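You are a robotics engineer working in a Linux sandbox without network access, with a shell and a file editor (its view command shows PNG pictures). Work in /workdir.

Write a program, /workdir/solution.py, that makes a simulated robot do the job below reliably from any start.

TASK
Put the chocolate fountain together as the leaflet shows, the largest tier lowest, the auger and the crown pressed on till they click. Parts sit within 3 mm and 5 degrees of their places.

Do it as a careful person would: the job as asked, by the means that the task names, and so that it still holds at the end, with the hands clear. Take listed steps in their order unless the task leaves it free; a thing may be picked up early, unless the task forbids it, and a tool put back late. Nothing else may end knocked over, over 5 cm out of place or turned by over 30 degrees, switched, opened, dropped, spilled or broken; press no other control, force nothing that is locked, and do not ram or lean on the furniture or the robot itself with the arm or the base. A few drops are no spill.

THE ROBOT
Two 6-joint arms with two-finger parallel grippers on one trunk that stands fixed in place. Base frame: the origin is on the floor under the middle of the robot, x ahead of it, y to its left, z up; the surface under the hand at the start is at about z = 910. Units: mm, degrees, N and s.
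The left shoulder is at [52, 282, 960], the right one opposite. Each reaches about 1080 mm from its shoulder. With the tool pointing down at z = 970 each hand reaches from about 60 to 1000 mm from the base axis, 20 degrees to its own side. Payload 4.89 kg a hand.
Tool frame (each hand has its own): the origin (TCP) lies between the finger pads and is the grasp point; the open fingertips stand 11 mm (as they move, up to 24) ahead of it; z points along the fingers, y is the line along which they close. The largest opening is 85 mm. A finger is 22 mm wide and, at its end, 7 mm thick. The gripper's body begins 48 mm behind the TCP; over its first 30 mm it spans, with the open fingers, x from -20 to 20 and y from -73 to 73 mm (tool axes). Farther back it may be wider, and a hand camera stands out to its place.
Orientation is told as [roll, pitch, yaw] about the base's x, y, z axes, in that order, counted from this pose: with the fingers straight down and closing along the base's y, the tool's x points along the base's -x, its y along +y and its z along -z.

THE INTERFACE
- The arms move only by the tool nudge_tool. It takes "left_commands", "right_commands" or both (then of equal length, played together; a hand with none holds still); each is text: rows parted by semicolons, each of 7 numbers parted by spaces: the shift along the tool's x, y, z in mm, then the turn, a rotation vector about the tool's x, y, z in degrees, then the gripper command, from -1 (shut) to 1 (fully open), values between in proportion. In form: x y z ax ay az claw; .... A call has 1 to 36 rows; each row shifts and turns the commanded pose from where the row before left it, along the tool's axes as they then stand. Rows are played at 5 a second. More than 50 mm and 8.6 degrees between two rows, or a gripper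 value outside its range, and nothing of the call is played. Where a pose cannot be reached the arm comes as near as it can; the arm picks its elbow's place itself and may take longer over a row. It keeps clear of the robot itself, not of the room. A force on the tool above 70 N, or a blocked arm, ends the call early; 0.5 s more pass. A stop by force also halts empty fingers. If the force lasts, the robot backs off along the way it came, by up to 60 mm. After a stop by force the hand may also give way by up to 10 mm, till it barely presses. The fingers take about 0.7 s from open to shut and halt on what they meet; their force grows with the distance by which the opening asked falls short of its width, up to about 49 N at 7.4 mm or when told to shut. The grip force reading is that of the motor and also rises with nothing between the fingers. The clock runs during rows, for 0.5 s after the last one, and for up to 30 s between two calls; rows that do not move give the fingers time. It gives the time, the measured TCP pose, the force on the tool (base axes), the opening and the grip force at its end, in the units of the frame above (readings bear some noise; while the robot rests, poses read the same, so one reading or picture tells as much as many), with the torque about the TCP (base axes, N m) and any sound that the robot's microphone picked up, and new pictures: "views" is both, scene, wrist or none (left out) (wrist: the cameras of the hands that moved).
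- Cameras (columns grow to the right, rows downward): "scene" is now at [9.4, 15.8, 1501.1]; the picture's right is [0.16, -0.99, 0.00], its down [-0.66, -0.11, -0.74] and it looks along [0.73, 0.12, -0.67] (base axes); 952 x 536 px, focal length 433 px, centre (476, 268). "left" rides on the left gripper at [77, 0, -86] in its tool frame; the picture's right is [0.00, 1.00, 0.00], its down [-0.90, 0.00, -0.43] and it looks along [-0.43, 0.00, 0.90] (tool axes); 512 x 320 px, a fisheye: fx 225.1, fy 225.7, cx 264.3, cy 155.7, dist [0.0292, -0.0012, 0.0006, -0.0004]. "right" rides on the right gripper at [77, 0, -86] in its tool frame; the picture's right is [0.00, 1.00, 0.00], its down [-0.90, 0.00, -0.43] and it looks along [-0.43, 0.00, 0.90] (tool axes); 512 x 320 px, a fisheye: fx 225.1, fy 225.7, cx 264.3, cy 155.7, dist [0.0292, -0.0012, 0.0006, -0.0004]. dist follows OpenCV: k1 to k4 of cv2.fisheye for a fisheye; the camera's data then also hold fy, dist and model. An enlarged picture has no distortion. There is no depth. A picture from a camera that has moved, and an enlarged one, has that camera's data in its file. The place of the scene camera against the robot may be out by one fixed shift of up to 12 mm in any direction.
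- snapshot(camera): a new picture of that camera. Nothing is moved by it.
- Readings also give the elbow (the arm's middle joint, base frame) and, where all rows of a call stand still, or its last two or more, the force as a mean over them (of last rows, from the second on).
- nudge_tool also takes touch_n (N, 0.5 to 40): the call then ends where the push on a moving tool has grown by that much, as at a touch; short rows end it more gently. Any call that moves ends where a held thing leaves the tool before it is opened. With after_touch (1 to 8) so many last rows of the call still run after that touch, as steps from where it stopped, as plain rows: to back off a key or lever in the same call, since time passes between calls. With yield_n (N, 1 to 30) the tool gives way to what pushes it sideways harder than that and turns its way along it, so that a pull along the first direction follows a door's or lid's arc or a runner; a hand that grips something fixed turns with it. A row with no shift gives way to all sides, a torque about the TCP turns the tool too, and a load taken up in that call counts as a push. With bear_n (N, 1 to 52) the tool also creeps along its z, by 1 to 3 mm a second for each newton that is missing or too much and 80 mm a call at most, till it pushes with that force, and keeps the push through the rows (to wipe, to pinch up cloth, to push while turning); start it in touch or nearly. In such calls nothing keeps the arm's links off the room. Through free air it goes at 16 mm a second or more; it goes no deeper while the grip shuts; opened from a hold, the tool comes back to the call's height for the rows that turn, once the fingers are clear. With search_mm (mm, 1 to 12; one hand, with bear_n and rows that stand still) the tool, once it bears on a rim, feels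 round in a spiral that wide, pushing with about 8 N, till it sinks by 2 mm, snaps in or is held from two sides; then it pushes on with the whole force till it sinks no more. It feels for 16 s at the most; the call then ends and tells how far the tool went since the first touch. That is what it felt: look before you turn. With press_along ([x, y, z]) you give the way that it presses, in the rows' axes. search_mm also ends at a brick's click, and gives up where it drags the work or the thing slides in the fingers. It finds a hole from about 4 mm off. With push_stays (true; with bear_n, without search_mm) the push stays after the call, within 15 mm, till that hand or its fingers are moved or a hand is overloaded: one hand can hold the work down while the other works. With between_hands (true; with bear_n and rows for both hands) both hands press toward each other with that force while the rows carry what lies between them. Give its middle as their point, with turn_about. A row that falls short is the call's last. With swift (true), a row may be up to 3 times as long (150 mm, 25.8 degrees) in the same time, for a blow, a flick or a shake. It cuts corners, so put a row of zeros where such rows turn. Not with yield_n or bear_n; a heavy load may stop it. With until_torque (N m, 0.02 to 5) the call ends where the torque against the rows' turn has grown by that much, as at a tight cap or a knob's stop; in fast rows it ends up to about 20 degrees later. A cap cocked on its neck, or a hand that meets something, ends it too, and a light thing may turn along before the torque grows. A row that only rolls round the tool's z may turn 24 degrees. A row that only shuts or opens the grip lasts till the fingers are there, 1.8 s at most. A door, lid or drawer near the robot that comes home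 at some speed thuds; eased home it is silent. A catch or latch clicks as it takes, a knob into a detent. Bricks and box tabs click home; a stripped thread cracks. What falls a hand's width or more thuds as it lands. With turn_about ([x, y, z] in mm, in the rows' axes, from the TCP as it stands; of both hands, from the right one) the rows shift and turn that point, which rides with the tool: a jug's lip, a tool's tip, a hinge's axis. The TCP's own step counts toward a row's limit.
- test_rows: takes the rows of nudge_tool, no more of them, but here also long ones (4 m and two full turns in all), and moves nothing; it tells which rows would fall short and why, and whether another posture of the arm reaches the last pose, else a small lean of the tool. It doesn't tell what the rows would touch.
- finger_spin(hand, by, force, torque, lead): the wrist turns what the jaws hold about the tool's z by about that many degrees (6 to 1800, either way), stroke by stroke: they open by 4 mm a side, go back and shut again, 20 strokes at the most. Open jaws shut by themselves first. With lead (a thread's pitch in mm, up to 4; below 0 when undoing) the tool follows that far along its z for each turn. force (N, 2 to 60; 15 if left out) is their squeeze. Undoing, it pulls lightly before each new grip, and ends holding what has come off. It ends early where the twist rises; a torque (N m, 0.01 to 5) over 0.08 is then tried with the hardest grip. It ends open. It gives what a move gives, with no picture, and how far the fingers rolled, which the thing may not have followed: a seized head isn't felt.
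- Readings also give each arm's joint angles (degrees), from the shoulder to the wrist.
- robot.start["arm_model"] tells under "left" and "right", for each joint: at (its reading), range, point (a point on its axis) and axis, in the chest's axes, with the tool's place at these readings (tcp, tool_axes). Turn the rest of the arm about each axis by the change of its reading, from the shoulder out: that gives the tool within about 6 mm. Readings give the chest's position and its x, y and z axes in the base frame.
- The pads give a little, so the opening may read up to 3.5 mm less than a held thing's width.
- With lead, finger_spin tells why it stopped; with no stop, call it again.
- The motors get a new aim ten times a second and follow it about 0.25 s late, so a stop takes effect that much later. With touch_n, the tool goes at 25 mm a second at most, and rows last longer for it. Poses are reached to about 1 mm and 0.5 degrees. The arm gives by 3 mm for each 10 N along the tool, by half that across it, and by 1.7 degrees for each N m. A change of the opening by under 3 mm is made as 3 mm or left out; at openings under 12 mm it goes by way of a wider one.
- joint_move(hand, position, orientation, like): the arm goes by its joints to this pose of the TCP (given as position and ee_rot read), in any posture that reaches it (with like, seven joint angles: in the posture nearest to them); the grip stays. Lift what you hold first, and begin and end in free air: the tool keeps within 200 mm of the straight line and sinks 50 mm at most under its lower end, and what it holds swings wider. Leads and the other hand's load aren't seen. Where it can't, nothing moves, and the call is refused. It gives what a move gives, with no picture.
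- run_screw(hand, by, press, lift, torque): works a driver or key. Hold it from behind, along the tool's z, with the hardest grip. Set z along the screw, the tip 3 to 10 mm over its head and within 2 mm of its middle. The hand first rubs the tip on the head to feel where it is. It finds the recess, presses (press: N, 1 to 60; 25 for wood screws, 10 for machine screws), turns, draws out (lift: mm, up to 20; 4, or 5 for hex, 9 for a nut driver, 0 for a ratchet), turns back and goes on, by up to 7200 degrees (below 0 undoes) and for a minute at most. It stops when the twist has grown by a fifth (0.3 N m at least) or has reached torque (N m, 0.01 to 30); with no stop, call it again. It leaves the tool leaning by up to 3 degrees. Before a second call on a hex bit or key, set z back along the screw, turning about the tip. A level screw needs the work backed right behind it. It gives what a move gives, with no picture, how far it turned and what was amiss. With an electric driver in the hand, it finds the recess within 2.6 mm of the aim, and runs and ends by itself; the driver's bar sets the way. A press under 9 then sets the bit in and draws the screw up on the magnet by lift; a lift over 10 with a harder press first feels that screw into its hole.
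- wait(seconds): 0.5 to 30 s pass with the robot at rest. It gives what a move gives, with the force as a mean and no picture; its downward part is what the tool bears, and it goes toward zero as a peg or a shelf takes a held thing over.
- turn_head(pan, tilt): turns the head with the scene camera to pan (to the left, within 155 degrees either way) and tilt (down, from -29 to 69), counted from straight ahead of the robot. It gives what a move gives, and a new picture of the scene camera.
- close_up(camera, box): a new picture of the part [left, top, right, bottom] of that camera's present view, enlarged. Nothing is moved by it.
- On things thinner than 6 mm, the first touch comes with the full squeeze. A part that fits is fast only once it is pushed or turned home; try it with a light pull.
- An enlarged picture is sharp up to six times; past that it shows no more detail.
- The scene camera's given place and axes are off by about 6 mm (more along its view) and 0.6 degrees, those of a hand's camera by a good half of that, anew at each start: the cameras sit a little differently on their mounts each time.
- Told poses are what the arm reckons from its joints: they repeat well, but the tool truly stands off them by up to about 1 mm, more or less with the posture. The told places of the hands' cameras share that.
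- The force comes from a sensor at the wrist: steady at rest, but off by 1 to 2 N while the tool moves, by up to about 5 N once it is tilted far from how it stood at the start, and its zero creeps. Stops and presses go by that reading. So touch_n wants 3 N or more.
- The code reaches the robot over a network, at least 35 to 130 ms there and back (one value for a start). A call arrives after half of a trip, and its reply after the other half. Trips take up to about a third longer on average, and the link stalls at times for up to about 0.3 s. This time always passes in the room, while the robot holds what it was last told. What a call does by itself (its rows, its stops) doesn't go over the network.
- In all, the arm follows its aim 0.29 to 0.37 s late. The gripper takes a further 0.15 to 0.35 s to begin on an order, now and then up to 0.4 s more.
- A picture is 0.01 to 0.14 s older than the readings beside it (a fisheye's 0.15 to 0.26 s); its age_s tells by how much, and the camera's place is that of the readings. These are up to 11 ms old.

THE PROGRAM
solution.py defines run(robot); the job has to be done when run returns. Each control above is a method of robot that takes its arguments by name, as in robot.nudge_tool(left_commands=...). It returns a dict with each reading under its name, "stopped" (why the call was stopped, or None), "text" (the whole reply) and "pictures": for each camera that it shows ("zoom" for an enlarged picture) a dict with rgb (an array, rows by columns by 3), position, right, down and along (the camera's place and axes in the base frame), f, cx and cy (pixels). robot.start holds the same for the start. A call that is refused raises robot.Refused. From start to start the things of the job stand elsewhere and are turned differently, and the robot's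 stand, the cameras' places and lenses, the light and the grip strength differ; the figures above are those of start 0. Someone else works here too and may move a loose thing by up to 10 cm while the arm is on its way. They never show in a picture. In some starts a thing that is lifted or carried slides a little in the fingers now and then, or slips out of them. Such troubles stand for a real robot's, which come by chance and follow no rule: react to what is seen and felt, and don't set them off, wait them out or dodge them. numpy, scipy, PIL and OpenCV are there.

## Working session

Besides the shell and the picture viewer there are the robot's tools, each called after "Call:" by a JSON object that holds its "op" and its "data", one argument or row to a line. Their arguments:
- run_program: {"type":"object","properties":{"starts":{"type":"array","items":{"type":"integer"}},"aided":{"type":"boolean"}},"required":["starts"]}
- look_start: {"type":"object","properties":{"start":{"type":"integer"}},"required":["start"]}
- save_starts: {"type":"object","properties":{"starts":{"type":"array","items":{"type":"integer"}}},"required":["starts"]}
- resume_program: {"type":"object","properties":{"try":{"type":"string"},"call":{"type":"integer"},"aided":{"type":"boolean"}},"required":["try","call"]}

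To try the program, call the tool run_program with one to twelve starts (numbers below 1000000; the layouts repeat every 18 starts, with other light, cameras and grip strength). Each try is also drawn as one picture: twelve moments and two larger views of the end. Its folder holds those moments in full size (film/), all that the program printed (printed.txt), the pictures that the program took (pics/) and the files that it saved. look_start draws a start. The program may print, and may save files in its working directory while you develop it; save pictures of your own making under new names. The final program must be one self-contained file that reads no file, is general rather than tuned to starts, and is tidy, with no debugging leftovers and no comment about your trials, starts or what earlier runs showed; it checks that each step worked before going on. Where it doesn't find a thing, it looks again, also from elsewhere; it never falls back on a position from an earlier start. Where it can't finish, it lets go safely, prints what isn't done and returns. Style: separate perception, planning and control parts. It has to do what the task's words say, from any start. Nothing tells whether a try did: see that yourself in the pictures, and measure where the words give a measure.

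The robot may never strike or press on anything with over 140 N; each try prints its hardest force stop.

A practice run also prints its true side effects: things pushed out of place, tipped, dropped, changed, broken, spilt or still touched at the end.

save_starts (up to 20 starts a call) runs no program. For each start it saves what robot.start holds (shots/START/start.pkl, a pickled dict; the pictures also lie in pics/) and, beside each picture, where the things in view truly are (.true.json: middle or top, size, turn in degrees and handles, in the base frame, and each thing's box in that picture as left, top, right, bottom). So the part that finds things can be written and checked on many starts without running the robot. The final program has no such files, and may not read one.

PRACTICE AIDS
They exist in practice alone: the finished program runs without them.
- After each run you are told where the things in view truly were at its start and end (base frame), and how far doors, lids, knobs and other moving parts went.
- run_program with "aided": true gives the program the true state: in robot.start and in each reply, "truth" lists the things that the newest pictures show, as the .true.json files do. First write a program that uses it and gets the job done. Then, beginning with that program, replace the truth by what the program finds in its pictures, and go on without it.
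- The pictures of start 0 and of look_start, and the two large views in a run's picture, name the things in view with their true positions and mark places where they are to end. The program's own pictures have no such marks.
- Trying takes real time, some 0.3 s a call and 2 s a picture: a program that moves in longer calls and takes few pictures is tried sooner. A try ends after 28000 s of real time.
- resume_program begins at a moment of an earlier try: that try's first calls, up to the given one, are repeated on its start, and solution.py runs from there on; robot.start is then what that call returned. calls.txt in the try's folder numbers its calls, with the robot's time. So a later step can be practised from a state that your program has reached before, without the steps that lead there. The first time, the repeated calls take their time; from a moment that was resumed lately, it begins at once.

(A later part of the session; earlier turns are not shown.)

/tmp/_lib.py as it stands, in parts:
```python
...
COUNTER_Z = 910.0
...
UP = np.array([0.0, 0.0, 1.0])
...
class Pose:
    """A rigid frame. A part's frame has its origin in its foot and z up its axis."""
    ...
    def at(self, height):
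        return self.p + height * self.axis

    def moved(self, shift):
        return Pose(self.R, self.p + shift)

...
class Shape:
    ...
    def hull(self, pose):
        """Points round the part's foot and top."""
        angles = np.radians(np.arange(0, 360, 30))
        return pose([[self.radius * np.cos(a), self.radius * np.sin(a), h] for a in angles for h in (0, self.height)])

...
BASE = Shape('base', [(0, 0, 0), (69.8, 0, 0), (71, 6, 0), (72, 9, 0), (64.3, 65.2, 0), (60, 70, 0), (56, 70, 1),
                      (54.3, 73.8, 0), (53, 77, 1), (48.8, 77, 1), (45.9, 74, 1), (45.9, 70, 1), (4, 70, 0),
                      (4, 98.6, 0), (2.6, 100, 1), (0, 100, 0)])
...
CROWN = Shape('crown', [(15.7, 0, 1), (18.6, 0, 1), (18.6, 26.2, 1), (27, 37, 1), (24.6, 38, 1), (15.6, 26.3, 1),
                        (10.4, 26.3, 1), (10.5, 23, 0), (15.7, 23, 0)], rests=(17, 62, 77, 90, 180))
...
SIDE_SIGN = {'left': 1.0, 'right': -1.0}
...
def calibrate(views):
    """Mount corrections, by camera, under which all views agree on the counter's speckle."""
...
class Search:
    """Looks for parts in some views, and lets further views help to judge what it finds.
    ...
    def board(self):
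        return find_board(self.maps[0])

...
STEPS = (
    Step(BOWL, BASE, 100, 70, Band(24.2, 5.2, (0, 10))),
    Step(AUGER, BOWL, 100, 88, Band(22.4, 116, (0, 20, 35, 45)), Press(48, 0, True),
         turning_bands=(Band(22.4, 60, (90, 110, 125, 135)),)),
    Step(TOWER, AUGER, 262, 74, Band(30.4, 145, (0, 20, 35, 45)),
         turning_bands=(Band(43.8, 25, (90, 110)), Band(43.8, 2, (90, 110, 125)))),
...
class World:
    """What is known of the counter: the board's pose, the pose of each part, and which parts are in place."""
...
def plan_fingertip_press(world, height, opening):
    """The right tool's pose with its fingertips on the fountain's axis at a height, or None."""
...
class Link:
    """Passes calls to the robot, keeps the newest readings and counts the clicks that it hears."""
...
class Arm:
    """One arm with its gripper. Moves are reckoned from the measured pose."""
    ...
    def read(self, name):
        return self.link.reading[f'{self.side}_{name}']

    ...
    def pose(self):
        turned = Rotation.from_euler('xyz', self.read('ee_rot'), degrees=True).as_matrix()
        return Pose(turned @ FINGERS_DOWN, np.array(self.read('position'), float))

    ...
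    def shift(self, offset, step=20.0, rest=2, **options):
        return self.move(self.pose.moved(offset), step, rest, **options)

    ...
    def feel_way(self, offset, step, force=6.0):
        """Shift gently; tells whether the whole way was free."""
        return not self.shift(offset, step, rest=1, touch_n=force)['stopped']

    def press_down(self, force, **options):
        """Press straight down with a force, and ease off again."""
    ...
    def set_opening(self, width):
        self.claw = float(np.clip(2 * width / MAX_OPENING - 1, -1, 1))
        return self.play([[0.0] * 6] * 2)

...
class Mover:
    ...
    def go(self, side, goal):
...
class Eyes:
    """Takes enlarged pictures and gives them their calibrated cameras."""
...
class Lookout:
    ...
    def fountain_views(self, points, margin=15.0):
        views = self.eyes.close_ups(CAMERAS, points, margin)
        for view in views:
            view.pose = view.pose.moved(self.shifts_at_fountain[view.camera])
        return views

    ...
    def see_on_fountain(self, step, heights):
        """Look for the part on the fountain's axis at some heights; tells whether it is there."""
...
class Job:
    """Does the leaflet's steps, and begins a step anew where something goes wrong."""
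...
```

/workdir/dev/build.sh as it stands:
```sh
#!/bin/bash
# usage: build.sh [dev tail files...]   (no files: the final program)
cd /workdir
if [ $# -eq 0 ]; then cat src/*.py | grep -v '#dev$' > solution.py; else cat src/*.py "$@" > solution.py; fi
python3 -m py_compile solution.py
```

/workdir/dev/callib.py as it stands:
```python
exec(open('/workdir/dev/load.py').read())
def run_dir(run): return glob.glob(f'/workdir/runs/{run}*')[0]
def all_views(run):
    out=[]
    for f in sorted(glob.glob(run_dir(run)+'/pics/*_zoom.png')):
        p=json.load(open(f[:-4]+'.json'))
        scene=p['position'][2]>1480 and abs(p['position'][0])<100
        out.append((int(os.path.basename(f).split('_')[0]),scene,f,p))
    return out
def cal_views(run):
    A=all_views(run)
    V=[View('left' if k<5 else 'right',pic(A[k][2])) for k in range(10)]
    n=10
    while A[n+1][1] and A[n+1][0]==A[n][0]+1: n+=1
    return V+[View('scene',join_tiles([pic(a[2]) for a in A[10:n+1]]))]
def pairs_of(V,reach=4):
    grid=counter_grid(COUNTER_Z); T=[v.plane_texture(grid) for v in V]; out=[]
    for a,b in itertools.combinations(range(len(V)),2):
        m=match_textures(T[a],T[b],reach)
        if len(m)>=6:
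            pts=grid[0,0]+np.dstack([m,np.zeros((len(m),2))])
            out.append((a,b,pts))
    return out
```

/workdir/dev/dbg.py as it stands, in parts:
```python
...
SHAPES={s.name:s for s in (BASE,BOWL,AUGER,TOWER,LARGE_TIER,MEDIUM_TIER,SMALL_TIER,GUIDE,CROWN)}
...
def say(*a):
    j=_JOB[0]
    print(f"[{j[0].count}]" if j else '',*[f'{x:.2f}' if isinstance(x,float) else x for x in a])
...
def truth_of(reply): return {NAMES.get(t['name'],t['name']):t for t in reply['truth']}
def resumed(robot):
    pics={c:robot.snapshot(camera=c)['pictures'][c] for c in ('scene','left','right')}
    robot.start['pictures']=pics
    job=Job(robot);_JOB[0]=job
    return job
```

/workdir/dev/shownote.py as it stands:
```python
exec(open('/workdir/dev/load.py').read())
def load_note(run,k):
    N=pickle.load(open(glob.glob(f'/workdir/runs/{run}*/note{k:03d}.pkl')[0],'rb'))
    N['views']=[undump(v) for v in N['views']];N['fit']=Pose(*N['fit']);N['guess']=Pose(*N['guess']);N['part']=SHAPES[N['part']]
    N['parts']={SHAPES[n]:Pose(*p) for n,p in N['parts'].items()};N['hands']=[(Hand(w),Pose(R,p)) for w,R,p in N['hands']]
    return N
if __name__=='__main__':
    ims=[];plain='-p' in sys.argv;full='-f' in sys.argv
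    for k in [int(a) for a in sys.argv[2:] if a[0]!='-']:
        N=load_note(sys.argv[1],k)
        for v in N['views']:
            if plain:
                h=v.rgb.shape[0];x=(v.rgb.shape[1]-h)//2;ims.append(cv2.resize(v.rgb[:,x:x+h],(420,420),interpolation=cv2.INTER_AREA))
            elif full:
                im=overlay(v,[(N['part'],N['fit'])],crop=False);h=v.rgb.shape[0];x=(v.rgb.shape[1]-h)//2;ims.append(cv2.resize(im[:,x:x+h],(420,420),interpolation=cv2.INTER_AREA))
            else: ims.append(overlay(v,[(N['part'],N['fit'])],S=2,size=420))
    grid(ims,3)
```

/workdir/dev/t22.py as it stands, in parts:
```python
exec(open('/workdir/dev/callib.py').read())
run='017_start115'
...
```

```bash
cd /workdir; cat > dev/brief.sh <<'EOF'
#!/bin/bash
for d in "$@"; do echo "##### $d"; grep -E "attempt|==|STOPPED|lower.*False|Not done|together|pressed|put down|places|moved|survey|gripped" $d/printed.txt | grep -v "held thing left" | cut -c1-${W:-130}; done
EOF
chmod +x dev/brief.sh; dev/brief.sh runs/019_start115 runs/019_start109; for d in runs/019*; do echo $d; grep -E "attempt" $d/printed.txt; grep -E "#[0-9]+ " $d/printed.txt | sed -E 's/.*#[0-9]+ (\w+) ([a-z ]+) \[.* m ([0-9.]+).*/\3 \1 \2/' | sort | head -5 | tr '\n' ';'; echo; done
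```

```text
##### runs/019_start115
 survey 0.39 [569.  48. 919.] base [ 615. -358.  960.] t0 bowl [ 517. -152.  942.] t1 auger [ 640.  108. 1006.] t0 tower [800.  62
[33] == bowl
[41] gripped right 24.10 48.10 [0.  0.1 0.4] [ 0.15  0.   -0.19]
[50] lower 66 False [ 0.52  0.27 71.15] [0.  0.7 0.5]
[55] == auger
[65] gripped right 22.40 47.40 [0.4 0.4 0.5] [-0.2  0.4 -0.4]
[73] lower 78 False [-0.44  0.44 89.94] [ 0.3 -0.1  0.6]
[74] pressed [ 616.3 -357.5 1124.1] [-1.7  2.1 39.3] snap None
[80] == tower
[93] gripped right 42.00 47.70 [ 0.2 -0.2  0.4] [0.37 0.34 0.6 ]
[98] put down [ 609.09 -162.84  940.83] [ 0.6 -0.2  0.2]
[109] gripped right 29.60 48.00 [-2.   1.6  1. ] [ 0.    0.05 -0.13]
[125] lower 70 False [ 0.94 -0.12 74.04] [-1.1  1.1  0.6]
[130] == large tier
[140] gripped right 46.80 46.90 [-0.7  2.1  0.7] [ 0.49  0.66 -0.28]
[153] lower 148.30 False [ -1.35   0.18 165.11] [-1.3  1.8 -1. ]
[159] lower 126.30 False [  0.09   0.55 129.93] [-1.4  0.7  1.4]
[164] == medium tier
[174] gripped right 42.80 47.30 [-0.2  2.2  3. ] [0.19 0.39 0.05]
[188] lower 161.70 False [ -0.02  -0.11 166.  ] [-0.8  1.4  1.5]
[193] == small tier
[206] gripped right 38.00 48.10 [0.  0.2 0.6] [ 0.28 -0.64  0.09]
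[216] lower 196.40 False [  0.13  -0.13 200.2 ] [-0.3  0.9  0.7]
[222] == guide
[236] gripped right 29.20 47.70 [-0.4  0.4  0.7] [ 0.76 -0.1  -0.52]
[244] lower 240 False [  0.18   0.35 250.57] [-0.3 -0.2  0.6]
[254] pressed [ 615.1 -358.4 1198.5] [-1.8 -1.1 50.1] None None
[261] == crown
[270] gripped right 51.60 48.10 [0.6 0.7 3.1] [-0.37 -0.03  0.32]
[279] lower 238 False [  0.76   0.09 243.79] [-0.8  0.8  2.3]
[280] pressed [ 614.4 -357.3 1190.6] [-2.2 -0.5 18. ] snap None
The fountain is put together.
##### runs/019_start109
 survey 0.53 [533.  36. 919.] base [ 509. -375.  960.] t0 bowl [ 558. -176.  941.] t0 auger [ 604.   95. 1006.] t0 tower [758. -37
[33] == bowl
bowl, attempt 1: the fingers met something on the way to the bowl
[50] places [array([ 537., -158.,  939.]), array([ 503., -153.,  960.])]
[62] gripped right 23.60 42.60 [-0.8  0.1  1.8] [-0.89 -0.42  0.81]
[71] lower 66 False [-0.01 -0.06 69.86] [-0.7  1.  -0.9]
[76] == auger
[86] gripped right 22.40 42.50 [-0.5 -0.3  1.3] [ 0.34  0.16 -0.1 ]
[94] lower 78 False [-0.18 -0.39 90.32] [-0.2  0.2  1.6]
[95] pressed [ 508.7 -374.5 1131.5] [-1.4 -0.5 44. ] snap None
[102] == tower
[115] gripped right 42.00 42.70 [-1.   0.6  0.9] [ 0.48  0.17 -0.4 ]
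[119] put down [ 485.16 -207.22  942.22] [0.2 0.2 1.1]
[130] gripped right 29.20 42.80 [ 0.9  0.2 -2. ] [ 0.09 -0.18 -0.77]
[141] lower 70 False [ 0.45  0.69 78.71] [1.1 0.2 2.5]
[146] == large tier
[156] gripped right 46.40 42.50 [-1.3  1.2  0.8] [-0.71 -0.36  0.54]
[166] lower 126.30 False [  1.04  -0.57 130.1 ] [-2.4  1.2  0.3]
[172] == medium tier
[182] gripped right 42.80 42.70 [-2.9  1.2  1.3] [ 1.14 -0.34  0.24]
[196] lower 161.70 False [ -0.1   -0.57 166.04] [-0.7  1.4 -0.2]
[201] == small tier
[211] gripped right 38.40 42.50 [0.6 0.  1.1] [ 0.35 -0.23  0.02]
[221] lower 196.40 False [ -0.03   0.03 200.66] [-0.7  0.6  1.1]
[226] == guide
[236] gripped right 29.20 42.60 [-0.1  0.1  0.4] [-0.41  0.39  0.31]
[248] lower 240 False [ -0.19   0.11 250.74] [-0.9  0.8 -1.3]
[258] pressed [ 508.5 -373.1 1198.5] [-1.  -0.2 50.5] None None
[265] == crown
[274] gripped right 53.20 42.90 [-0.3  0.5  4.4] [ 0.61  0.44 -0.17]
[283] lower 238 False [ -0.51   0.18 243.46] [0.8 0.1 2.8]
[284] pressed [ 506.1 -373.8 1190.8] [ 2.4 -0.6 19.6] None None
[295] pressed [ 510.3 -371.  1200.4] [ 7.2  8.  44.2] snap None
The fountain is put together.
runs/019_start108
0.36 confirm tower;0.37 confirm auger;0.37 mate tower;0.38 mate tower;0.39 mate bowl;
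runs/019_start109
bowl, attempt 1: the fingers met something on the way to the bowl
0.29 confirm tower;0.36 confirm tower;0.40 confirm tower;0.43 confirm medium tier;0.46 mate tower;
runs/019_start110
0.33 confirm auger;0.39 confirm medium tier;0.42 mate tower;0.44 mate auger;0.45 confirm small tier;
runs/019_start115
0.32 confirm tower;0.33 confirm auger;0.33 confirm tower;0.33 mate base;0.35 confirm small tier;
```

```bash
cd /workdir && sed -n 1,22p runs/019_start109/printed.txt | cut -c1-170; sed -n '/== tower/,/== large/p' runs/019_start109/printed.txt | cut -c1-170;  sed -n 30,64p runs/019_start109/calls.txt | tr '\n' ';'; python3 dev/shownote.py 019_start109 1 2 3 -f
```

```text
 survey 0.53 [533.  36. 919.] base [ 509. -375.  960.] t0 bowl [ 558. -176.  941.] t0 auger [ 604.   95. 1006.] t0 tower [758. -37. 949.] t90 large tier [493.  15. 935.] 
[33] == bowl
[36] #1 confirm bowl [ 558.06 -175.71  918.62] d [ 0.28 -0.08 -0.37] tilt 0.19 m 0.59 [0.55 0.59]
[36] own [ 557.96 -175.71  918.36] 0.60
[36]   -> [ 557.68 -175.78  919.  ]
bowl, attempt 1: the fingers met something on the way to the bowl
[50] fountain [ 1.07 -0.57 -0.87] 0.48
[50] places [array([ 537., -158.,  939.]), array([ 503., -153.,  960.])]
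[54] #2 confirm bowl [ 534.11 -157.12  918.85] d [-2.53  0.81  2.34] tilt 0.29 m 0.54 [0.5  0.56]
[54] own [ 534.   -157.07  918.29] 0.61
[54]   -> [ 533.84 -157.07  919.  ]
[57] #3 confirm bowl [ 534.06 -157.35  918.93] d [ 0.22 -0.28 -0.07] tilt 0.26 m 0.56 [0.53 0.56]
[57] own [ 533.93 -157.33  918.62] 0.59
[57]   -> [ 533.77 -157.38  919.  ]
[62] gripped right 23.60 42.60 [-0.8  0.1  1.8] [-0.89 -0.42  0.81]
[68]    own scene [ 1.43 -1.09 -1.49] 0.62 left [-0.7  -2.68 -1.51] 0.58 right [0. 0. 0.] 0.00
[68] #4 mate base [ 507.54 -373.71  910.  ] d [-0.86  0.8   0.  ] tilt 0.15 m 0.58 []
[68] shifts [-1.86  1.17  0.69] [0.28 2.75 0.7 ] [0. 0. 0.]
[68]    own scene [-0.09  0.17 -0.2 ] 0.64 left [-0.74  0.63  0.57] 0.50 right [-0.06 -0.2  -0.28] 0.59
[68] #5 held bowl [ 508.49 -374.28 1034.56] d [ 0.28  0.02 -0.24] tilt 0.06 m 0.59 []
[69] corrected [ -0.94   0.56 -14.56] 0.06 left [-0.24 -0.34  0.14] 0.06
[70] lower 78 True [-0.31 -0.26 78.36] [ 0.2  0.2 -0.5]
[102] == tower
[107] #11 confirm tower [668.45 -33.48 948.76] d [ 0.61 -0.05 -0.71] tilt 90.09 m 0.40 [0.39 0.38]
[110] #12 confirm tower [668.35 -33.32 948.71] d [-0.09  0.16 -0.05] tilt 89.89 m 0.36 [0.33 0.35]
[115] gripped right 42.00 42.70 [-1.   0.6  0.9] [ 0.48  0.17 -0.4 ]
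[119] put down [ 485.16 -207.22  942.22] [0.2 0.2 1.1]
[125] #13 confirm tower [ 485.   -207.96  940.27] d [-0.16 -0.74 -1.95] tilt 90.01 m 0.29 [0.27 0.28]
[130] gripped right 29.20 42.80 [ 0.9  0.2 -2. ] [ 0.09 -0.18 -0.77]
[136]    own scene [ 0.05 -0.1   0.41] 0.49 left [ 0.01  0.67 -0.07] 0.59 right [0. 0. 0.] 0.00
[136] #14 mate auger [ 507.76 -373.93  998.  ] d [ 0.45 -0.43  0.  ] tilt 0.00 m 0.57 []
[136] shifts [-2.31  1.56  0.64] [0.63 2.39 0.48] [-0.65  0.47  0.8 ]
[136]    own scene [-2.1   1.57  0.07] 0.65 left [ 0.06 -0.19 -0.46] 0.62 right [ 1.01  0.03 -0.27] 0.53
[136] #15 held tower [ 507.72 -373.57 1196.8 ] d [0.69 1.21 0.5 ] tilt 0.12 m 0.62 []
[137] corrected [  0.04  -0.37 -14.8 ] 0.12 left [-0.36 -0.07  0.1 ] 0.12
[138] lower 240 True [  0.56   0.98 239.9 ] [0.1 0.2 0.2]
[140] lower 92 True [ 0.16  0.88 93.5 ] [1.  0.2 0.7]
[141] lower 70 False [ 0.45  0.69 78.71] [1.1 0.2 2.5]
[146]    own scene [ 0.01  0.06 -0.23] 0.52 left [ 0.01 -2.59  0.67] 0.54 right [1.58 0.   0.43] 0.35
[146] #16 see tower [ 507.92 -373.46  984.63] d [0.16 0.48 0.63] tilt 0.22 m 0.52 []
[146] on fountain [0.16 0.48 0.63]
[146] == large tier
30 45.9 s close_up;31 46.0 s close_up;32 46.0 s close_up;33 46.1 s close_up;34 80.0 s nudge_tool;35 80.0 s close_up;36 80.0 s close_up;37 82.1 s nudge_tool;38 83.7 s nudge_tool;39 86.2 s nudge_tool;40 87.2 s nudge_tool;41 89.2 s nudge_tool;42 93.1 s nudge_tool;43 93.1 s close_up;44 93.2 s close_up;45 93.2 s close_up;46 93.3 s close_up;47 93.3 s close_up;48 93.4 s close_up;49 93.5 s close_up;50 93.5 s close_up;51 98.0 s nudge_tool;52 101.9 s nudge_tool;53 102.0 s close_up;54 102.0 s close_up;55 104.5 s nudge_tool;56 104.5 s close_up;57 104.6 s close_up;58 106.8 s nudge_tool;59 108.5 s nudge_tool;60 110.7 s nudge_tool;61 112.3 s nudge_tool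;62 113.8 s nudge_tool;63 115.6 s nudge_tool;64 120.0 s nudge_tool;
```

View /workdir/pics/a.png

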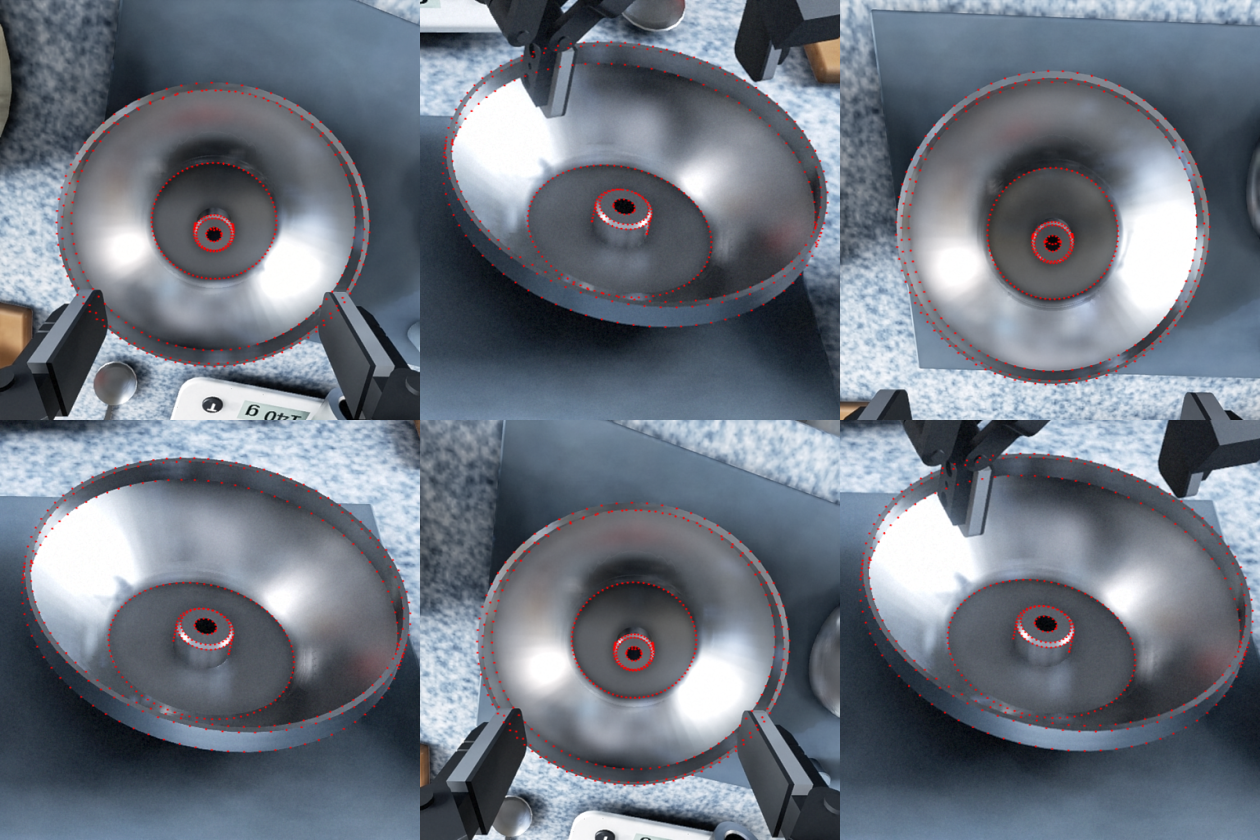

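```bash
cd /workdir && python3 - <<'EOF'
def sub(fn,a,b,n=1):
    s=open(fn).read(); assert s.count(a)>=1,(fn,a); open(fn,'w').write(s.replace(a,b,n))
s=open('dev/dbg.py').read()
s=s[:s.index('def resumed')]+'''def resumed(robot,run,k,seated):
    """state of an earlier run at its note k"""
    robot.start['pictures']={c:robot.snapshot(camera=c)['pictures'][c] for c in ('scene','left','right')}
    link=Link(robot);arms={s:Arm(link,s) for s in SIDE_SIGN};eyes=Eyes(link,arms)
    S=STATE
    eyes.mounts={c:Pose(np.array(R),np.array(p)) for c,(R,p) in S['mounts'].items()}
    world=World(Pose(*map(np.array,S['board'])),{SHAPES[n]:Pose(*map(np.array,p)) for n,p in S['parts'].items()})
    world.seated=[BASE]+[s.part for s in STEPS[:seated]]
    for a in arms.values(): a.claw=2*min(a.width,85)/85-1
    _JOB[0]=(link,arms,world)
    return Job(link,arms,eyes,world)
'''
open('dev/dbg.py','w').write(s)
EOF
cat > dev/state.py <<'EOF'
# usage: state.py run note -> dev/tail_state.py
exec(open('/workdir/dev/callib.py').read())
run,k=sys.argv[1],int(sys.argv[2])
V=cal_views(run);m=calibrate(V);b=Search([V[-1]]).board()
N=pickle.load(open(run_dir(run)+f'/note{k:03d}.pkl','rb'))
L=lambda R,p:(R.tolist(),p.tolist())
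open('/workdir/dev/tail_state.py','w').write('STATE='+repr(dict(mounts={c:L(p.R,p.p) for c,p in m.items()},board=L(b.R,b.p),parts={n:L(*p) for n,p in N['parts'].items()}))+'\n')
EOF
python3 dev/state.py 019_start110 39
cat > dev/tail_x.py <<'EOF'
def run(robot):
    job=resumed(robot,0,0,7);step=STEPS[-1];arm=job.arms['right'];L=job.lookout;w=job.world
    L.see_on_fountain(step,[243])
    top=w.parts[CROWN].at(26.3)[2]-COUNTER_Z
    tool=plan_fingertip_press(w,top,0)
    job.handler.mover.go('right',tool.moved(40*UP));arm.set_opening(0)
    print(arm.feel_way(tool.p+8*UP-arm.pose.p,5.0),arm.feel_way(-14*UP,1.5))
    say('touched',arm.pose.p-tool.p,arm.force)
    L.fountain_views(CROWN.hull(w.parts[CROWN]))
    arm.press_down(50)
    say('width',arm.width,arm.pose.p-tool.p)
    L.fountain_views(CROWN.hull(w.parts[CROWN]))
    arm.shift(30*UP,rest=1);arm.set_opening(85);arm.shift(30*UP)
    L.see_on_fountain(step,[243])
EOF
dev/build.sh dev/dbg.py dev/tail_state.py dev/tail_x.py; sed -n 274,286p runs/019_start110/calls.txt
```

```text
274 602.0 s nudge_tool
275 605.1 s nudge_tool
276 606.8 s nudge_tool
277 608.8 s nudge_tool
278 611.3 s nudge_tool
279 611.3 s close_up
280 611.4 s close_up
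281 611.5 s close_up
282 614.8 s nudge_tool
283 616.3 s nudge_tool
284 618.4 s nudge_tool
285 621.0 s nudge_tool
286 624.9 s nudge_tool
```

Call:
{"op": "resume_program", "data": {
  "try": "019_start110",
  "call": 278,
  "aided": true
}}

```text
start 110: the program ran to its end; ended at 633 s after 24 calls; force stops 0; side effects: none; picture: runs/020_start110/film.png
truly, at the start (base frame, mm): fountain motor base middle [644.0, -227.0, 960.0], turned -93.0 degrees; fountain bowl middle [688.0, -36.0, 941.0], turned -90.0 degrees; fountain tower middle [757.0, 130.0, 1009.0], turned -90.0 degrees; large tier middle [647.0, 137.0, 934.0], turned -90.0 degrees; medium tier middle [638.0, 277.0, 934.0], turned -90.0 degrees; small tier middle [585.0, 440.0, 931.0], turned 145.0 degrees; auger guide middle [759.0, 270.0, 928.0], turned -169.0 degrees; auger middle [757.0, 220.0, 1006.0], turned -90.0 degrees; fountain crown middle [719.0, 413.0, 938.0], turned 61.0 degrees; fountain parts board middle [687.0, 159.0, 922.0], turned -90.0 degrees
truly, at the end (base frame, mm): fountain motor base middle [644.0, -227.0, 960.0], turned -93.0 degrees; fountain bowl middle [647.0, -227.0, 1002.0], turned -99.0 degrees; fountain tower middle [647.0, -227.0, 1074.0], turned -120.0 degrees; large tier middle [647.0, -228.0, 1055.0], turned -117.0 degrees; medium tier middle [647.0, -228.0, 1091.0], turned -149.0 degrees; small tier middle [647.0, -228.0, 1125.0], turned 76.0 degrees; auger guide middle [647.0, -227.0, 1166.0], turned 128.0 degrees; auger middle [648.0, -227.0, 1085.0], turned -96.0 degrees; fountain crown middle [647.0, -227.0, 1171.0], turned 1.0 degrees; orange half middle [870.0, -204.0, 940.0], turned 90.0 degrees; orange half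 middle [882.0, -287.0, 940.0], turned 90.0 degrees; orange half middle [870.0, -370.0, 940.0], turned 90.0 degrees; serving board middle [880.0, -287.0, 916.0], turned 90.0 degrees; leaflet middle [684.0, -554.0, 1043.0], turned -92.0 degrees
truly, parts that move: mixing left drawer slides from 0 (shut) to 355 (open) mm: 0 at the start, 0 to 0 on the way, 0 at the end; baking top drawer slides from 0 (shut) to 355 (open) mm: 0 at the start, 0 to 0 on the way, 0 at the end; baking second drawer slides from 0 (shut) to 355 (open) mm: 0 at the start, 0 to 0 on the way, 0 at the end; mill crank turns from 0 (shut) to 360 (open) degrees: 0 at the start, 0 to 0 on the way, 0 at the end; kitchen scale tare button slides from 0 (shut) to 2 (open) mm: -0 at the start, -0 to -0 on the way, -0 at the end
[3]    own scene [ 0.52 -0.12 -0.14] 0.67 left [-0.68 -1.15 -0.86] 0.69 right [ 0.03 -0.05 -0.08] 0.73
[3] #1 see crown [ 646.77 -227.61 1153.03] d [0.82 0.09 0.03] tilt 0.06 m 0.69 []
[3] on fountain [0.82 0.09 1.03]
True False
[7] touched [ 0.65 -0.19  0.13] [-0.8  0.2  0.5]
[11] HEARD snap
[11] pressed [ 646.  -227.6 1201.6] [ 1.9 -0.3 49.2] snap None
[12] eased [ 646.8 -227.6 1202.1] [-2.1  0.2  8.8]
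[12] width 0.00 [ 0.85  0.11 -1.17]
[21]    own scene [ 0.49 -0.1  -0.15] 0.66 left [-0.46 -1.15 -1.01] 0.70 right [ 0.   -0.01  0.03] 0.73
[21] #2 see crown [ 646.72 -227.37 1151.8 ] d [ 0.77  0.33 -1.2 ] tilt 0.08 m 0.70 []
[21] on fountain [ 0.77  0.33 -0.2 ]
```

```bash
cd /workdir; ls; cat dev/build.sh; cat src/40_plan.py
```

```text
__pycache__
dev
mont.py
pics
runs
shots
solution.py
src
start0
#!/bin/bash
# usage: build.sh [dev tail files...]   (no files: the final program)
cd /workdir
if [ $# -eq 0 ]; then cat src/*.py | grep -v '#dev$' > solution.py; else cat src/*.py "$@" > solution.py; fi
python3 -m py_compile solution.py


# =============================================================================
# Planning: the leaflet's steps and the ways to hold each part
# =============================================================================

@dataclass(frozen=True)
class Band:
    """A round stretch of a part for the pads: its width, the lowest height that they may
    reach, and the angles between the fingers and the part's axis that suit it, best first."""
    width: float
    low: float
    leans: tuple


@dataclass(frozen=True)
class Press:
    """How a tight part is pressed home: first in the grip, with a force that the grip can bear,
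    then from above with the fingertips at an opening."""
    in_grip: float
    opening: float
    clicks: bool


@dataclass(frozen=True)
class Step:
    """One step of the leaflet. Heights are those of the part's foot over the counter:
    `entry` where it first meets the fountain, `seat` where it is home. `band` is the grip for
    putting it on, `turning_bands` are further grips for turning it upright first."""
    part: Shape
    mate: Shape
    entry: float
    seat: float
    band: Band
    press: Press = None
    turning_bands: tuple = ()

    @property
    def stop(self):
        """The greatest height at which the part may come to rest when it is lowered gently."""
        return self.seat + (7.5 if self.press else 5.0)


STEPS = (
    Step(BOWL, BASE, 100, 70, Band(24.2, 5.2, (0, 10))),
    Step(AUGER, BOWL, 100, 88, Band(22.4, 116, (0, 20, 35, 45)), Press(48, 0, True),
         turning_bands=(Band(22.4, 60, (90, 110, 125, 135)),)),
    Step(TOWER, AUGER, 262, 74, Band(30.4, 145, (0, 20, 35, 45)),
         turning_bands=(Band(43.8, 25, (90, 110)), Band(43.8, 2, (90, 110, 125)))),
    Step(LARGE_TIER, TOWER, 262, 130.3, Band(46.8, 19, (48,))),
    Step(MEDIUM_TIER, TOWER, 262, 165.7, Band(42.4, 19, (48,))),
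    Step(SMALL_TIER, TOWER, 262, 200.4, Band(38.0, 19, (0, 25, 45))),
    Step(GUIDE, TOWER, 262, 247, Band(30.0, 4, (0, 20, 45)), Press(0, 0, False),
         turning_bands=(Band(30.0, 1, (0, 25, 45, 55, 90)), Band(30.0, -15, (135,)))),
    Step(CROWN, SMALL_TIER, 265, 242, Band(54.0, 16, (0, 20, 35)), Press(20, 42, True),
         turning_bands=(Band(54.0, 22, (45, 55, 80)), Band(37.2, 0, (80, 100)), Band(37.2, -8, (135,)))),
)
HOVER_GAP = 10.0
FINGER_PLAY = 16.0
STAND_OFF = 70.0
LIFT = 35.0


def hand_axes(yaw=0.0, lean=0.0):
    """Tool axes with the fingers leaning from straight down toward the heading `yaw`."""
    return turn([0, 0, yaw]) @ turn([0, -lean, 0]) @ FINGERS_DOWN


def grip_on(band, yaw, lean, aside=0.0):
    """The tool's pose in a part's frame, with the part's axis across the ends of the pads."""
    axes, angle = hand_axes(yaw, lean), np.radians(lean)
    height = band.low + PAD_HALF_WIDTH * (abs(np.cos(angle)) + abs(np.sin(angle)))
    pads = turn([0, 0, yaw]) @ [-aside * np.sign(lean), 0.0, height]
    return Pose(axes, pads - (fingertip_reach(band.width) - PAD_HALF_WIDTH) * axes[:, 2])


def backed(pose, distance):
    return pose.moved(-distance * pose.axis)


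def viewing_pose(target, distance, yaw=0.0, slant=15.0):
    """Tool pose whose camera sees the target, clear of the fingers, `slant` off the vertical."""
    axes = hand_axes(yaw, slant - 15.0)
    sight = hand_axes(yaw, slant)[:, 2]
    return Pose(axes, np.asarray(target, float) - distance * sight - axes @ CAMERA_ON_TOOL)


def parked_pose(side):
    return Pose(hand_axes(), np.array([430.0, 470.0 * SIDE_SIGN[side], 1290.0]))


def calibration_poses(side):
    target = np.array([660.0, 230.0 * SIDE_SIGN[side], COUNTER_Z])
    looks = (0, 40), (-65, 12), (0, 5), (65, 12), (-25 * SIDE_SIGN[side], 35)
    return target, [viewing_pose(target, 420.0, yaw, slant) for yaw, slant in looks]


def way_between(side, start, end):
    """The straight way as a function of its share, turning the wrist the way round that it can.

    Also returns the way's length and its turn.
    """
    tip = rotvec_of(swing(start.axis, end.axis))
    roll = rotvec_of((turn(tip) @ start.R).T @ end.R)[2]
    roll += 360 * round((Posture(side, end).roll - Posture(side, start).roll - roll) / 360)

    def pose_at(share):
        return Pose(turn(tip * share) @ start.R @ turn([0, 0, roll * share]), start.p + (end.p - start.p) * share)

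    return pose_at, np.linalg.norm(end.p - start.p), np.hypot(np.linalg.norm(tip), roll)


def between(side, start, end, step):
    """Poses along the straight way, at most `step` mm apart, easing in and out if it is long."""
    pose_at, length, angle = way_between(side, start, end)
    rows = max(length / step, angle / min(8.0, step / 4 + 1))
    speeds = np.ones(max(int(np.ceil(rows)), 1))
    if step > 8 and rows > 1:
        speeds = np.concatenate([[0.35, 0.7], speeds[2:], [0.7, 0.35]])
    return [pose_at(share) for share in np.cumsum(speeds) / speeds.sum()]


# =============================================================================
# Planning: room to move
# =============================================================================

@dataclass(frozen=True)
class Load:
    """A part in a hand, with its pose in the tool's frame and its width between the pads."""
    part: Shape
    in_hand: Pose
    width: float


@dataclass(frozen=True, eq=False)
class Pick:
    """A planned grip, and where the tool is to put the part down (None: on the fountain)."""
    side: str
    band: Band
    tool: Pose
    put_down: Pose = None


class World:
    """What is known of the counter: the board's pose, the pose of each part, and which parts are in place."""

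    studs = (rod('peg', 12, 20), [70.0, -30.0, 0.0]), (rod('socket', 14, 14), [70.0, 60.0, 0.0])
    clutter_top = COUNTER_Z + 125.0

    def __init__(self, board, parts):
        self.board, self.parts, self.seated = board, parts, [BASE]
        base = parts[BASE].p
        leaflet = itertools.product(np.arange(-110, 110, 12), (-105, -140, -200), np.arange(0, 275, 12))
        self.fixtures = [stud.skin + board(place) for stud, place in self.studs] + [base + list(leaflet)]

    def on_axis(self, height):
        """The upright pose on the fountain's axis at a height over the counter."""
        return Pose.along([*self.parts[BASE].p[:2], COUNTER_Z + height])

    def off_axis(self, point):
        return float(np.linalg.norm((point - self.parts[BASE].p)[:2]))

    def is_on_fountain(self, step, pose, highest):
        """Whether a pose is upright on the fountain's axis, between the step's seat and a height."""
        return self.off_axis(pose.p) < 4 and pose.tilt < 5 and step.seat - 4 < pose.p[2] - COUNTER_Z < highest

    def move_fountain(self, shift):
        for part in self.seated:
            self.parts[part] = self.parts[part].moved(shift * [1, 1, 0])

    def seat(self, step):
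        pose = self.parts[step.part]
        self.parts[step.part] = correction(pose, self.on_axis(step.seat)) @ pose
        self.seated.append(step.part)

    def stands_on_board(self, pose):
        return pose.tilt < 1.5 and self.floor(pose.p, -3.0) == BOARD_Z and abs(pose.p[2] - BOARD_Z) < 13

    def floor(self, points, margin=0.0):
        on_board = np.all(np.abs(self.board.inverse()(points)[..., :2]) < BOARD_HALF + margin, axis=-1)
        return np.where(on_board, BOARD_Z, COUNTER_Z)

    def intrusion(self, points):
        """How deep points lie in the space behind the board, where other things stand."""
        behind = self.board.inverse()(points)[:, 0] - BOARD_HALF[0] - 25
        return np.maximum(np.minimum(behind, self.clutter_top - points[:, 2]), 0)

    def harm_of_fall(self, points):
        """How bad it would be to lose a part at these points: high up, over the fountain or off the board."""
        local = self.board.inverse()(points)
        over_fountain = np.linalg.norm((points - self.parts[BASE].p)[..., :2], axis=-1) < 150
        return np.clip((local[..., 2] - 50) / 25, 0, 6) + 6 * over_fountain + np.clip(np.abs(local[..., 0]) - 55, 0, 60) / 8

    def cloud(self, without=()):
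        skins = [pose(part.skin) for part, pose in self.parts.items() if part not in without]
        return np.vstack(skins + self.fixtures)


def clearance(side, tool, hand, cloud, load=None):
    """How near the arm, its hand and its load come to a cloud of points, up to 40 mm."""
    local = tool.inverse()(cloud)
    near = local[np.all((local > [-95, -120, -285]) & (local < [140, 120, 65]), axis=1)]
    gaps = [40.0, Posture(side, tool).distance(cloud[::7]).min(), hand.distance(near).min(initial=40.0)]
    if load:
        local = load.in_hand.inverse()(local)
        near = local[np.linalg.norm(local - load.part.height / 2 * UP, axis=1) < load.part.bulk_radius + 40]
        gaps.append(load.part.distance(near).min(initial=40.0))
    return min(gaps)


def strain(side, tool):
    """A cost for how awkwardly the arm stands; infinite if it cannot stand so."""
    posture = Posture(side, tool)
    lean = angle_between(tool.axis, -UP)
    if not posture.possible or lean > 62 or posture.joints[3:, 2].min() < COUNTER_Z + 100:
        return np.inf
    return max(posture.stretch - 750, 350 - posture.stretch, 0) / 25 + (posture.roll / 110) ** 2 + (lean / 60) ** 2


def crowding(gap):
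    return np.inf if gap < 4 else (max(22 - gap, 0) / 8) ** 2


def cheapest(options, further_cost):
    """Of (cost, option) pairs, the one that costs least with its further cost added; (inf, None) if none will do."""
    best, least = None, np.inf
    for cost, option in sorted(options, key=lambda pair: pair[0]):
        if cost >= least:
            break
        cost += further_cost(option)
        if cost < least:
            best, least = option, cost
    return least, best


def waypoints(side, start, goal):
    """Poses beside and above the straight way, of which a route can be made."""
    straight = way_between(side, start, goal)[0]
    low, high = sorted((start.p[2], goal.p[2]))
    heights = np.concatenate([np.linspace(low, high, int((high - low) / 60) + 2), high + np.array([30, 70, 120, 180])])
    stations = [(share, share) for share in (0, 0.25, 0.5, 0.65, 0.8, 1)] + [(0, 0.5), (0, 1), (1, 0)]
    asides = (0, 0), (-55, 0), (-115, 0), (55, 0), (-25, 55)
    return [Pose(straight(turned).R, np.array([*(straight(share).p[:2] + aside), height]))
            for share, turned in stations for aside in asides for height in heights]


def leg_costs(world, poses, load):
    """What it costs to go from each pose to each other: length and turn, and for a load the harm of a fall."""
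    places = np.array([load.part.middle(pose @ load.in_hand) if load else pose.p for pose in poses])
    axes = np.array([pose.R.ravel() for pose in poses])
    costs = cdist(places, places) + 50 * cdist(axes, axes)
    if load:
        lowest = np.array([load.part.depth_below_middle((pose @ load.in_hand).axis) for pose in poses])
        places = places - lowest[:, None] * UP
        shares = np.linspace(0.1, 0.9, 5)[:, None, None, None]
        costs *= 1 + world.harm_of_fall(places * shares + places[:, None] * (1 - shares)).mean(0)
    return costs + 40


def plan_route(world, side, start, goal, opening, load=None):
    """The corners of the cheapest way found that keeps clear of everything, or None."""
    hand, cloud = Hand(opening), world.cloud(without=[load and load.part])
    poses = [start, goal] + waypoints(side, start, goal)

    def gap(tool):
        if not Posture(side, tool).possible:
            return -1.0
        points = tool(hand.corners)
        if load:
            points = np.vstack([points, (tool @ load.in_hand)(load.part.skin[::9])])
        headroom = (points[:, 2] - BOARD_Z).min()
        return min(clearance(side, tool, hand, cloud, load), headroom, 40 - 4 * world.intrusion(points).max())

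    @functools.cache
    def gap_at(index):
        return gap(poses[index])

    @functools.cache
    def free(first, second, margin):
        pose_at, length, angle = way_between(side, poses[first], poses[second])
        shares = np.linspace(0, 1, int(length / 20 + angle / 8) + 3)[1:-1]
        needs = np.minimum(margin, np.minimum(gap_at(first) - 2 + 0.15 * shares * length,
                                              gap_at(second) - 2 + 0.15 * (1 - shares) * length))
        return all(gap(pose_at(shares[k])) >= needs[k] for k in np.argsort((np.arange(len(shares)) * 0.618 + 0.3) % 1))

    for margin in (22.0, 8.0):
        costs = leg_costs(world, poses, load)
        for _ in range(700):
            before = dijkstra(costs, indices=0, return_predecessors=True)[1]
            if before[1] < 0:
                break
            route = [1]
            while route[0] != 0:
                route.insert(0, before[route[0]])
            tight = [index for index in route[1:-1] if gap_at(index) < margin + 2]
            costs[tight] = 0
            blocked = None if tight else next((leg for leg in zip(route, route[1:]) if not free(*leg, margin)), None)
            if blocked:
                costs[blocked] = 0
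            elif not tight:
                return [poses[index] for index in route[1:]]
    return None


# =============================================================================
# Planning: grips
# =============================================================================

def grips_at(world, part, pose, side, bands, asides=(0.0,)):
    """The grips on a part that an arm can reach above the part's support, as (cost, Pick)."""
    frame = Pose.along(pose.p, pose.axis)
    heading = np.degrees(np.arctan2(pose.axis[1], pose.axis[0])) if pose.tilt > 3 else 0.0
    yaws = heading + np.arange(0, 360, 15 if pose.tilt < 40 else 180)
    lowest = part.middle(pose)[2] - part.depth_below_middle(pose.axis)
    options = []
    for order, band in enumerate(bands):
        corners = np.vstack([Hand(band.width).corners, Hand(band.width + FINGER_PLAY).corners])
        for (rank, size), yaw, aside in itertools.product(enumerate(band.leans), yaws, asides):
            for lean in {size, -size}:
                tool = frame @ grip_on(band, yaw, lean, aside)
                points = tool(corners)
                headroom = points[:, 2] - np.maximum(world.floor(points, 2.0), lowest)
                if headroom.min() < 2.0:
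                    continue
                cost = strain(side, tool) + 0.5 * strain(side, backed(tool, STAND_OFF)) + 0.8 * rank + 0.3 * order
                cost += crowding(headroom[corners[:, 2] < -60].min()) / 3 + world.intrusion(points).mean() / 6
                options.append((cost + abs(aside) / 6 + 3 * abs(tool.R[2, 1]), Pick(side, band, tool)))
    return options


def grip_crowding(cloud, pick):
    hand = Hand(min(pick.band.width + FINGER_PLAY, MAX_OPENING))
    return crowding(min(clearance(pick.side, backed(pick.tool, back), hand, cloud) for back in (0, STAND_OFF / 2, STAND_OFF)))


def poses_over(target, in_hand):
    """Tool poses that bring a part held so to the target, turned every way about the target's axis."""
    return [target @ Pose(turn([0, 0, yaw]), np.zeros(3)) @ in_hand.inverse() for yaw in range(0, 360, 15)]


def plan_insertion(world, step, in_hand):
    """(cost, pose) of the right tool holding the part just over its entry into the fountain."""
    drop = (step.entry + HOVER_GAP - step.seat) * UP
    cloud, hand = world.cloud(without=[BASE] + [s.part for s in STEPS[:STEPS.index(step) + 1]]), Hand(step.band.width)
    options = [(strain('right', tool) + strain('right', tool.moved(-drop)) + 3 * abs(tool.R[1, 0]), tool)
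               for tool in poses_over(world.on_axis(step.entry + HOVER_GAP), in_hand)]
    return cheapest(options, lambda tool: crowding(clearance('right', tool.moved(-drop), hand, cloud)))


def plan_direct_pick(world, step, pose):
    """(cost, Pick) of the grip with which the right hand takes the part from a pose straight to the fountain."""
    cloud = world.cloud(without=[step.part])

    def further_cost(pick):
        cost = grip_crowding(cloud, pick)
        return cost + plan_insertion(world, step, pick.tool.inverse() @ pose)[0] / 4 if cost < np.inf else cost

    return cheapest(grips_at(world, step.part, pose, 'right', [step.band]), further_cost)


def free_places(world, part, tilt):
    """(cost, pose) for the places on the board where the part could be put down at a tilt."""
    cloud, places = world.cloud(without=[part]), []
    for x, y, heading in itertools.product((-40, 0, 40), range(-215, 41, 50), range(0, 360, 30) if tilt else [0]):
        rotation = turn([0, 0, heading]) @ turn([0, tilt, 0])
        pose = resting(part, rotation, world.board([x, y, 0]), BOARD_Z)
        to_edge = (BOARD_HALF - np.abs(world.board.inverse()([pose.p, part.middle(pose)])[:, :2])).min()
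        near = cloud[np.linalg.norm(cloud - part.middle(pose), axis=1) < part.bulk_radius + 35]
        places.append((crowding(min(part.distance(pose.inverse()(near)).min(initial=35), to_edge - 8) - 10), pose))
    return [(cost, pose) for cost, pose in places if cost < np.inf]


def plan_put_down(world, side, load, places):
    """(cost, pose) of the tool that lays the load on one of the places, given as (cost, pose)."""
    cloud, hand = world.cloud(without=[load.part]), Hand(min(load.width + FINGER_PLAY, MAX_OPENING))
    options = [(cost + strain(side, tool) + 0.5 * strain(side, backed(tool, STAND_OFF)), tool)
               for cost, place in places for tool in poses_over(place, load.in_hand)
               if abs(tool.R[2, 1]) < 0.14 and tool(hand.corners)[:, 2].min() > BOARD_Z + 1]
    return cheapest(options, lambda tool: crowding(clearance(side, tool, hand, cloud)))


def plan_pick(world, step):
    """The grip that brings the part on best: straight to the fountain if that can be done, else to a
    place on the board from where it can, else flat onto the board. None if there is no such grip."""
    part, pose = step.part, world.parts[step.part]
    direct = plan_direct_pick(world, step, pose)[1]
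    if direct:
        return direct
    cloud, bands = world.cloud(without=[part]), (step.band, *step.turning_bands)
    asides = (0.0, 4.0, 7.0) if 40 < pose.tilt < 140 else (0.0,)
    picks = [option for side in SIDE_SIGN for option in grips_at(world, part, pose, side, bands, asides)]
    for tilt, onward in ((0, True), (part.lying_tilt, True), (part.lying_tilt, False)):
        places = free_places(world, part, tilt) if tilt is not None else []
        if onward:
            places = [(cost + plan_direct_pick(world, step, place)[0], place) for cost, place in places]
        places = sorted((pair for pair in places if pair[0] < np.inf), key=lambda pair: pair[0])[:30]

        @functools.cache
        def put_down(pick):
            return plan_put_down(world, pick.side, Load(part, pick.tool.inverse() @ pose, pick.band.width), places)

        pick = cheapest(picks, lambda pick: grip_crowding(cloud, pick) + put_down(pick)[0])[1]
        if pick:
            return Pick(pick.side, pick.band, pick.tool, put_down(pick)[1])
    return None


def plan_fingertip_press(world, height, opening):
    """The right tool's pose with its fingertips on the fountain's axis at a height, or None."""
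    cloud, hand, tips = world.cloud(without=[s.part for s in STEPS]), Hand(opening), world.on_axis(height).p
    poses = [backed(Pose(hand_axes(yaw, lean), tips), fingertip_reach(opening))
             for yaw in range(0, 360, 15) for lean in (0, 12)]
    options = [(strain('right', pose) + angle_between(pose.axis, -UP), pose) for pose in poses]
    return cheapest(options, lambda pose: crowding(clearance('right', pose, hand, cloud)))[1]


def plan_view(world, side, target, looks):
    """(cost, pose) of the tool for a look at the target, of looks (distance, yaw, slant) given best first."""
    cloud, hand = world.cloud(), Hand(MAX_OPENING)
    poses = [viewing_pose(target, *look) for look in looks]
    options = [(strain(side, pose) / 4 + rank / 4, pose) for rank, pose in enumerate(poses)
               if not world.intrusion(pose(hand.corners)).any()]
    return cheapest(options, lambda pose: crowding(clearance(side, pose, hand, cloud) - 15))
```

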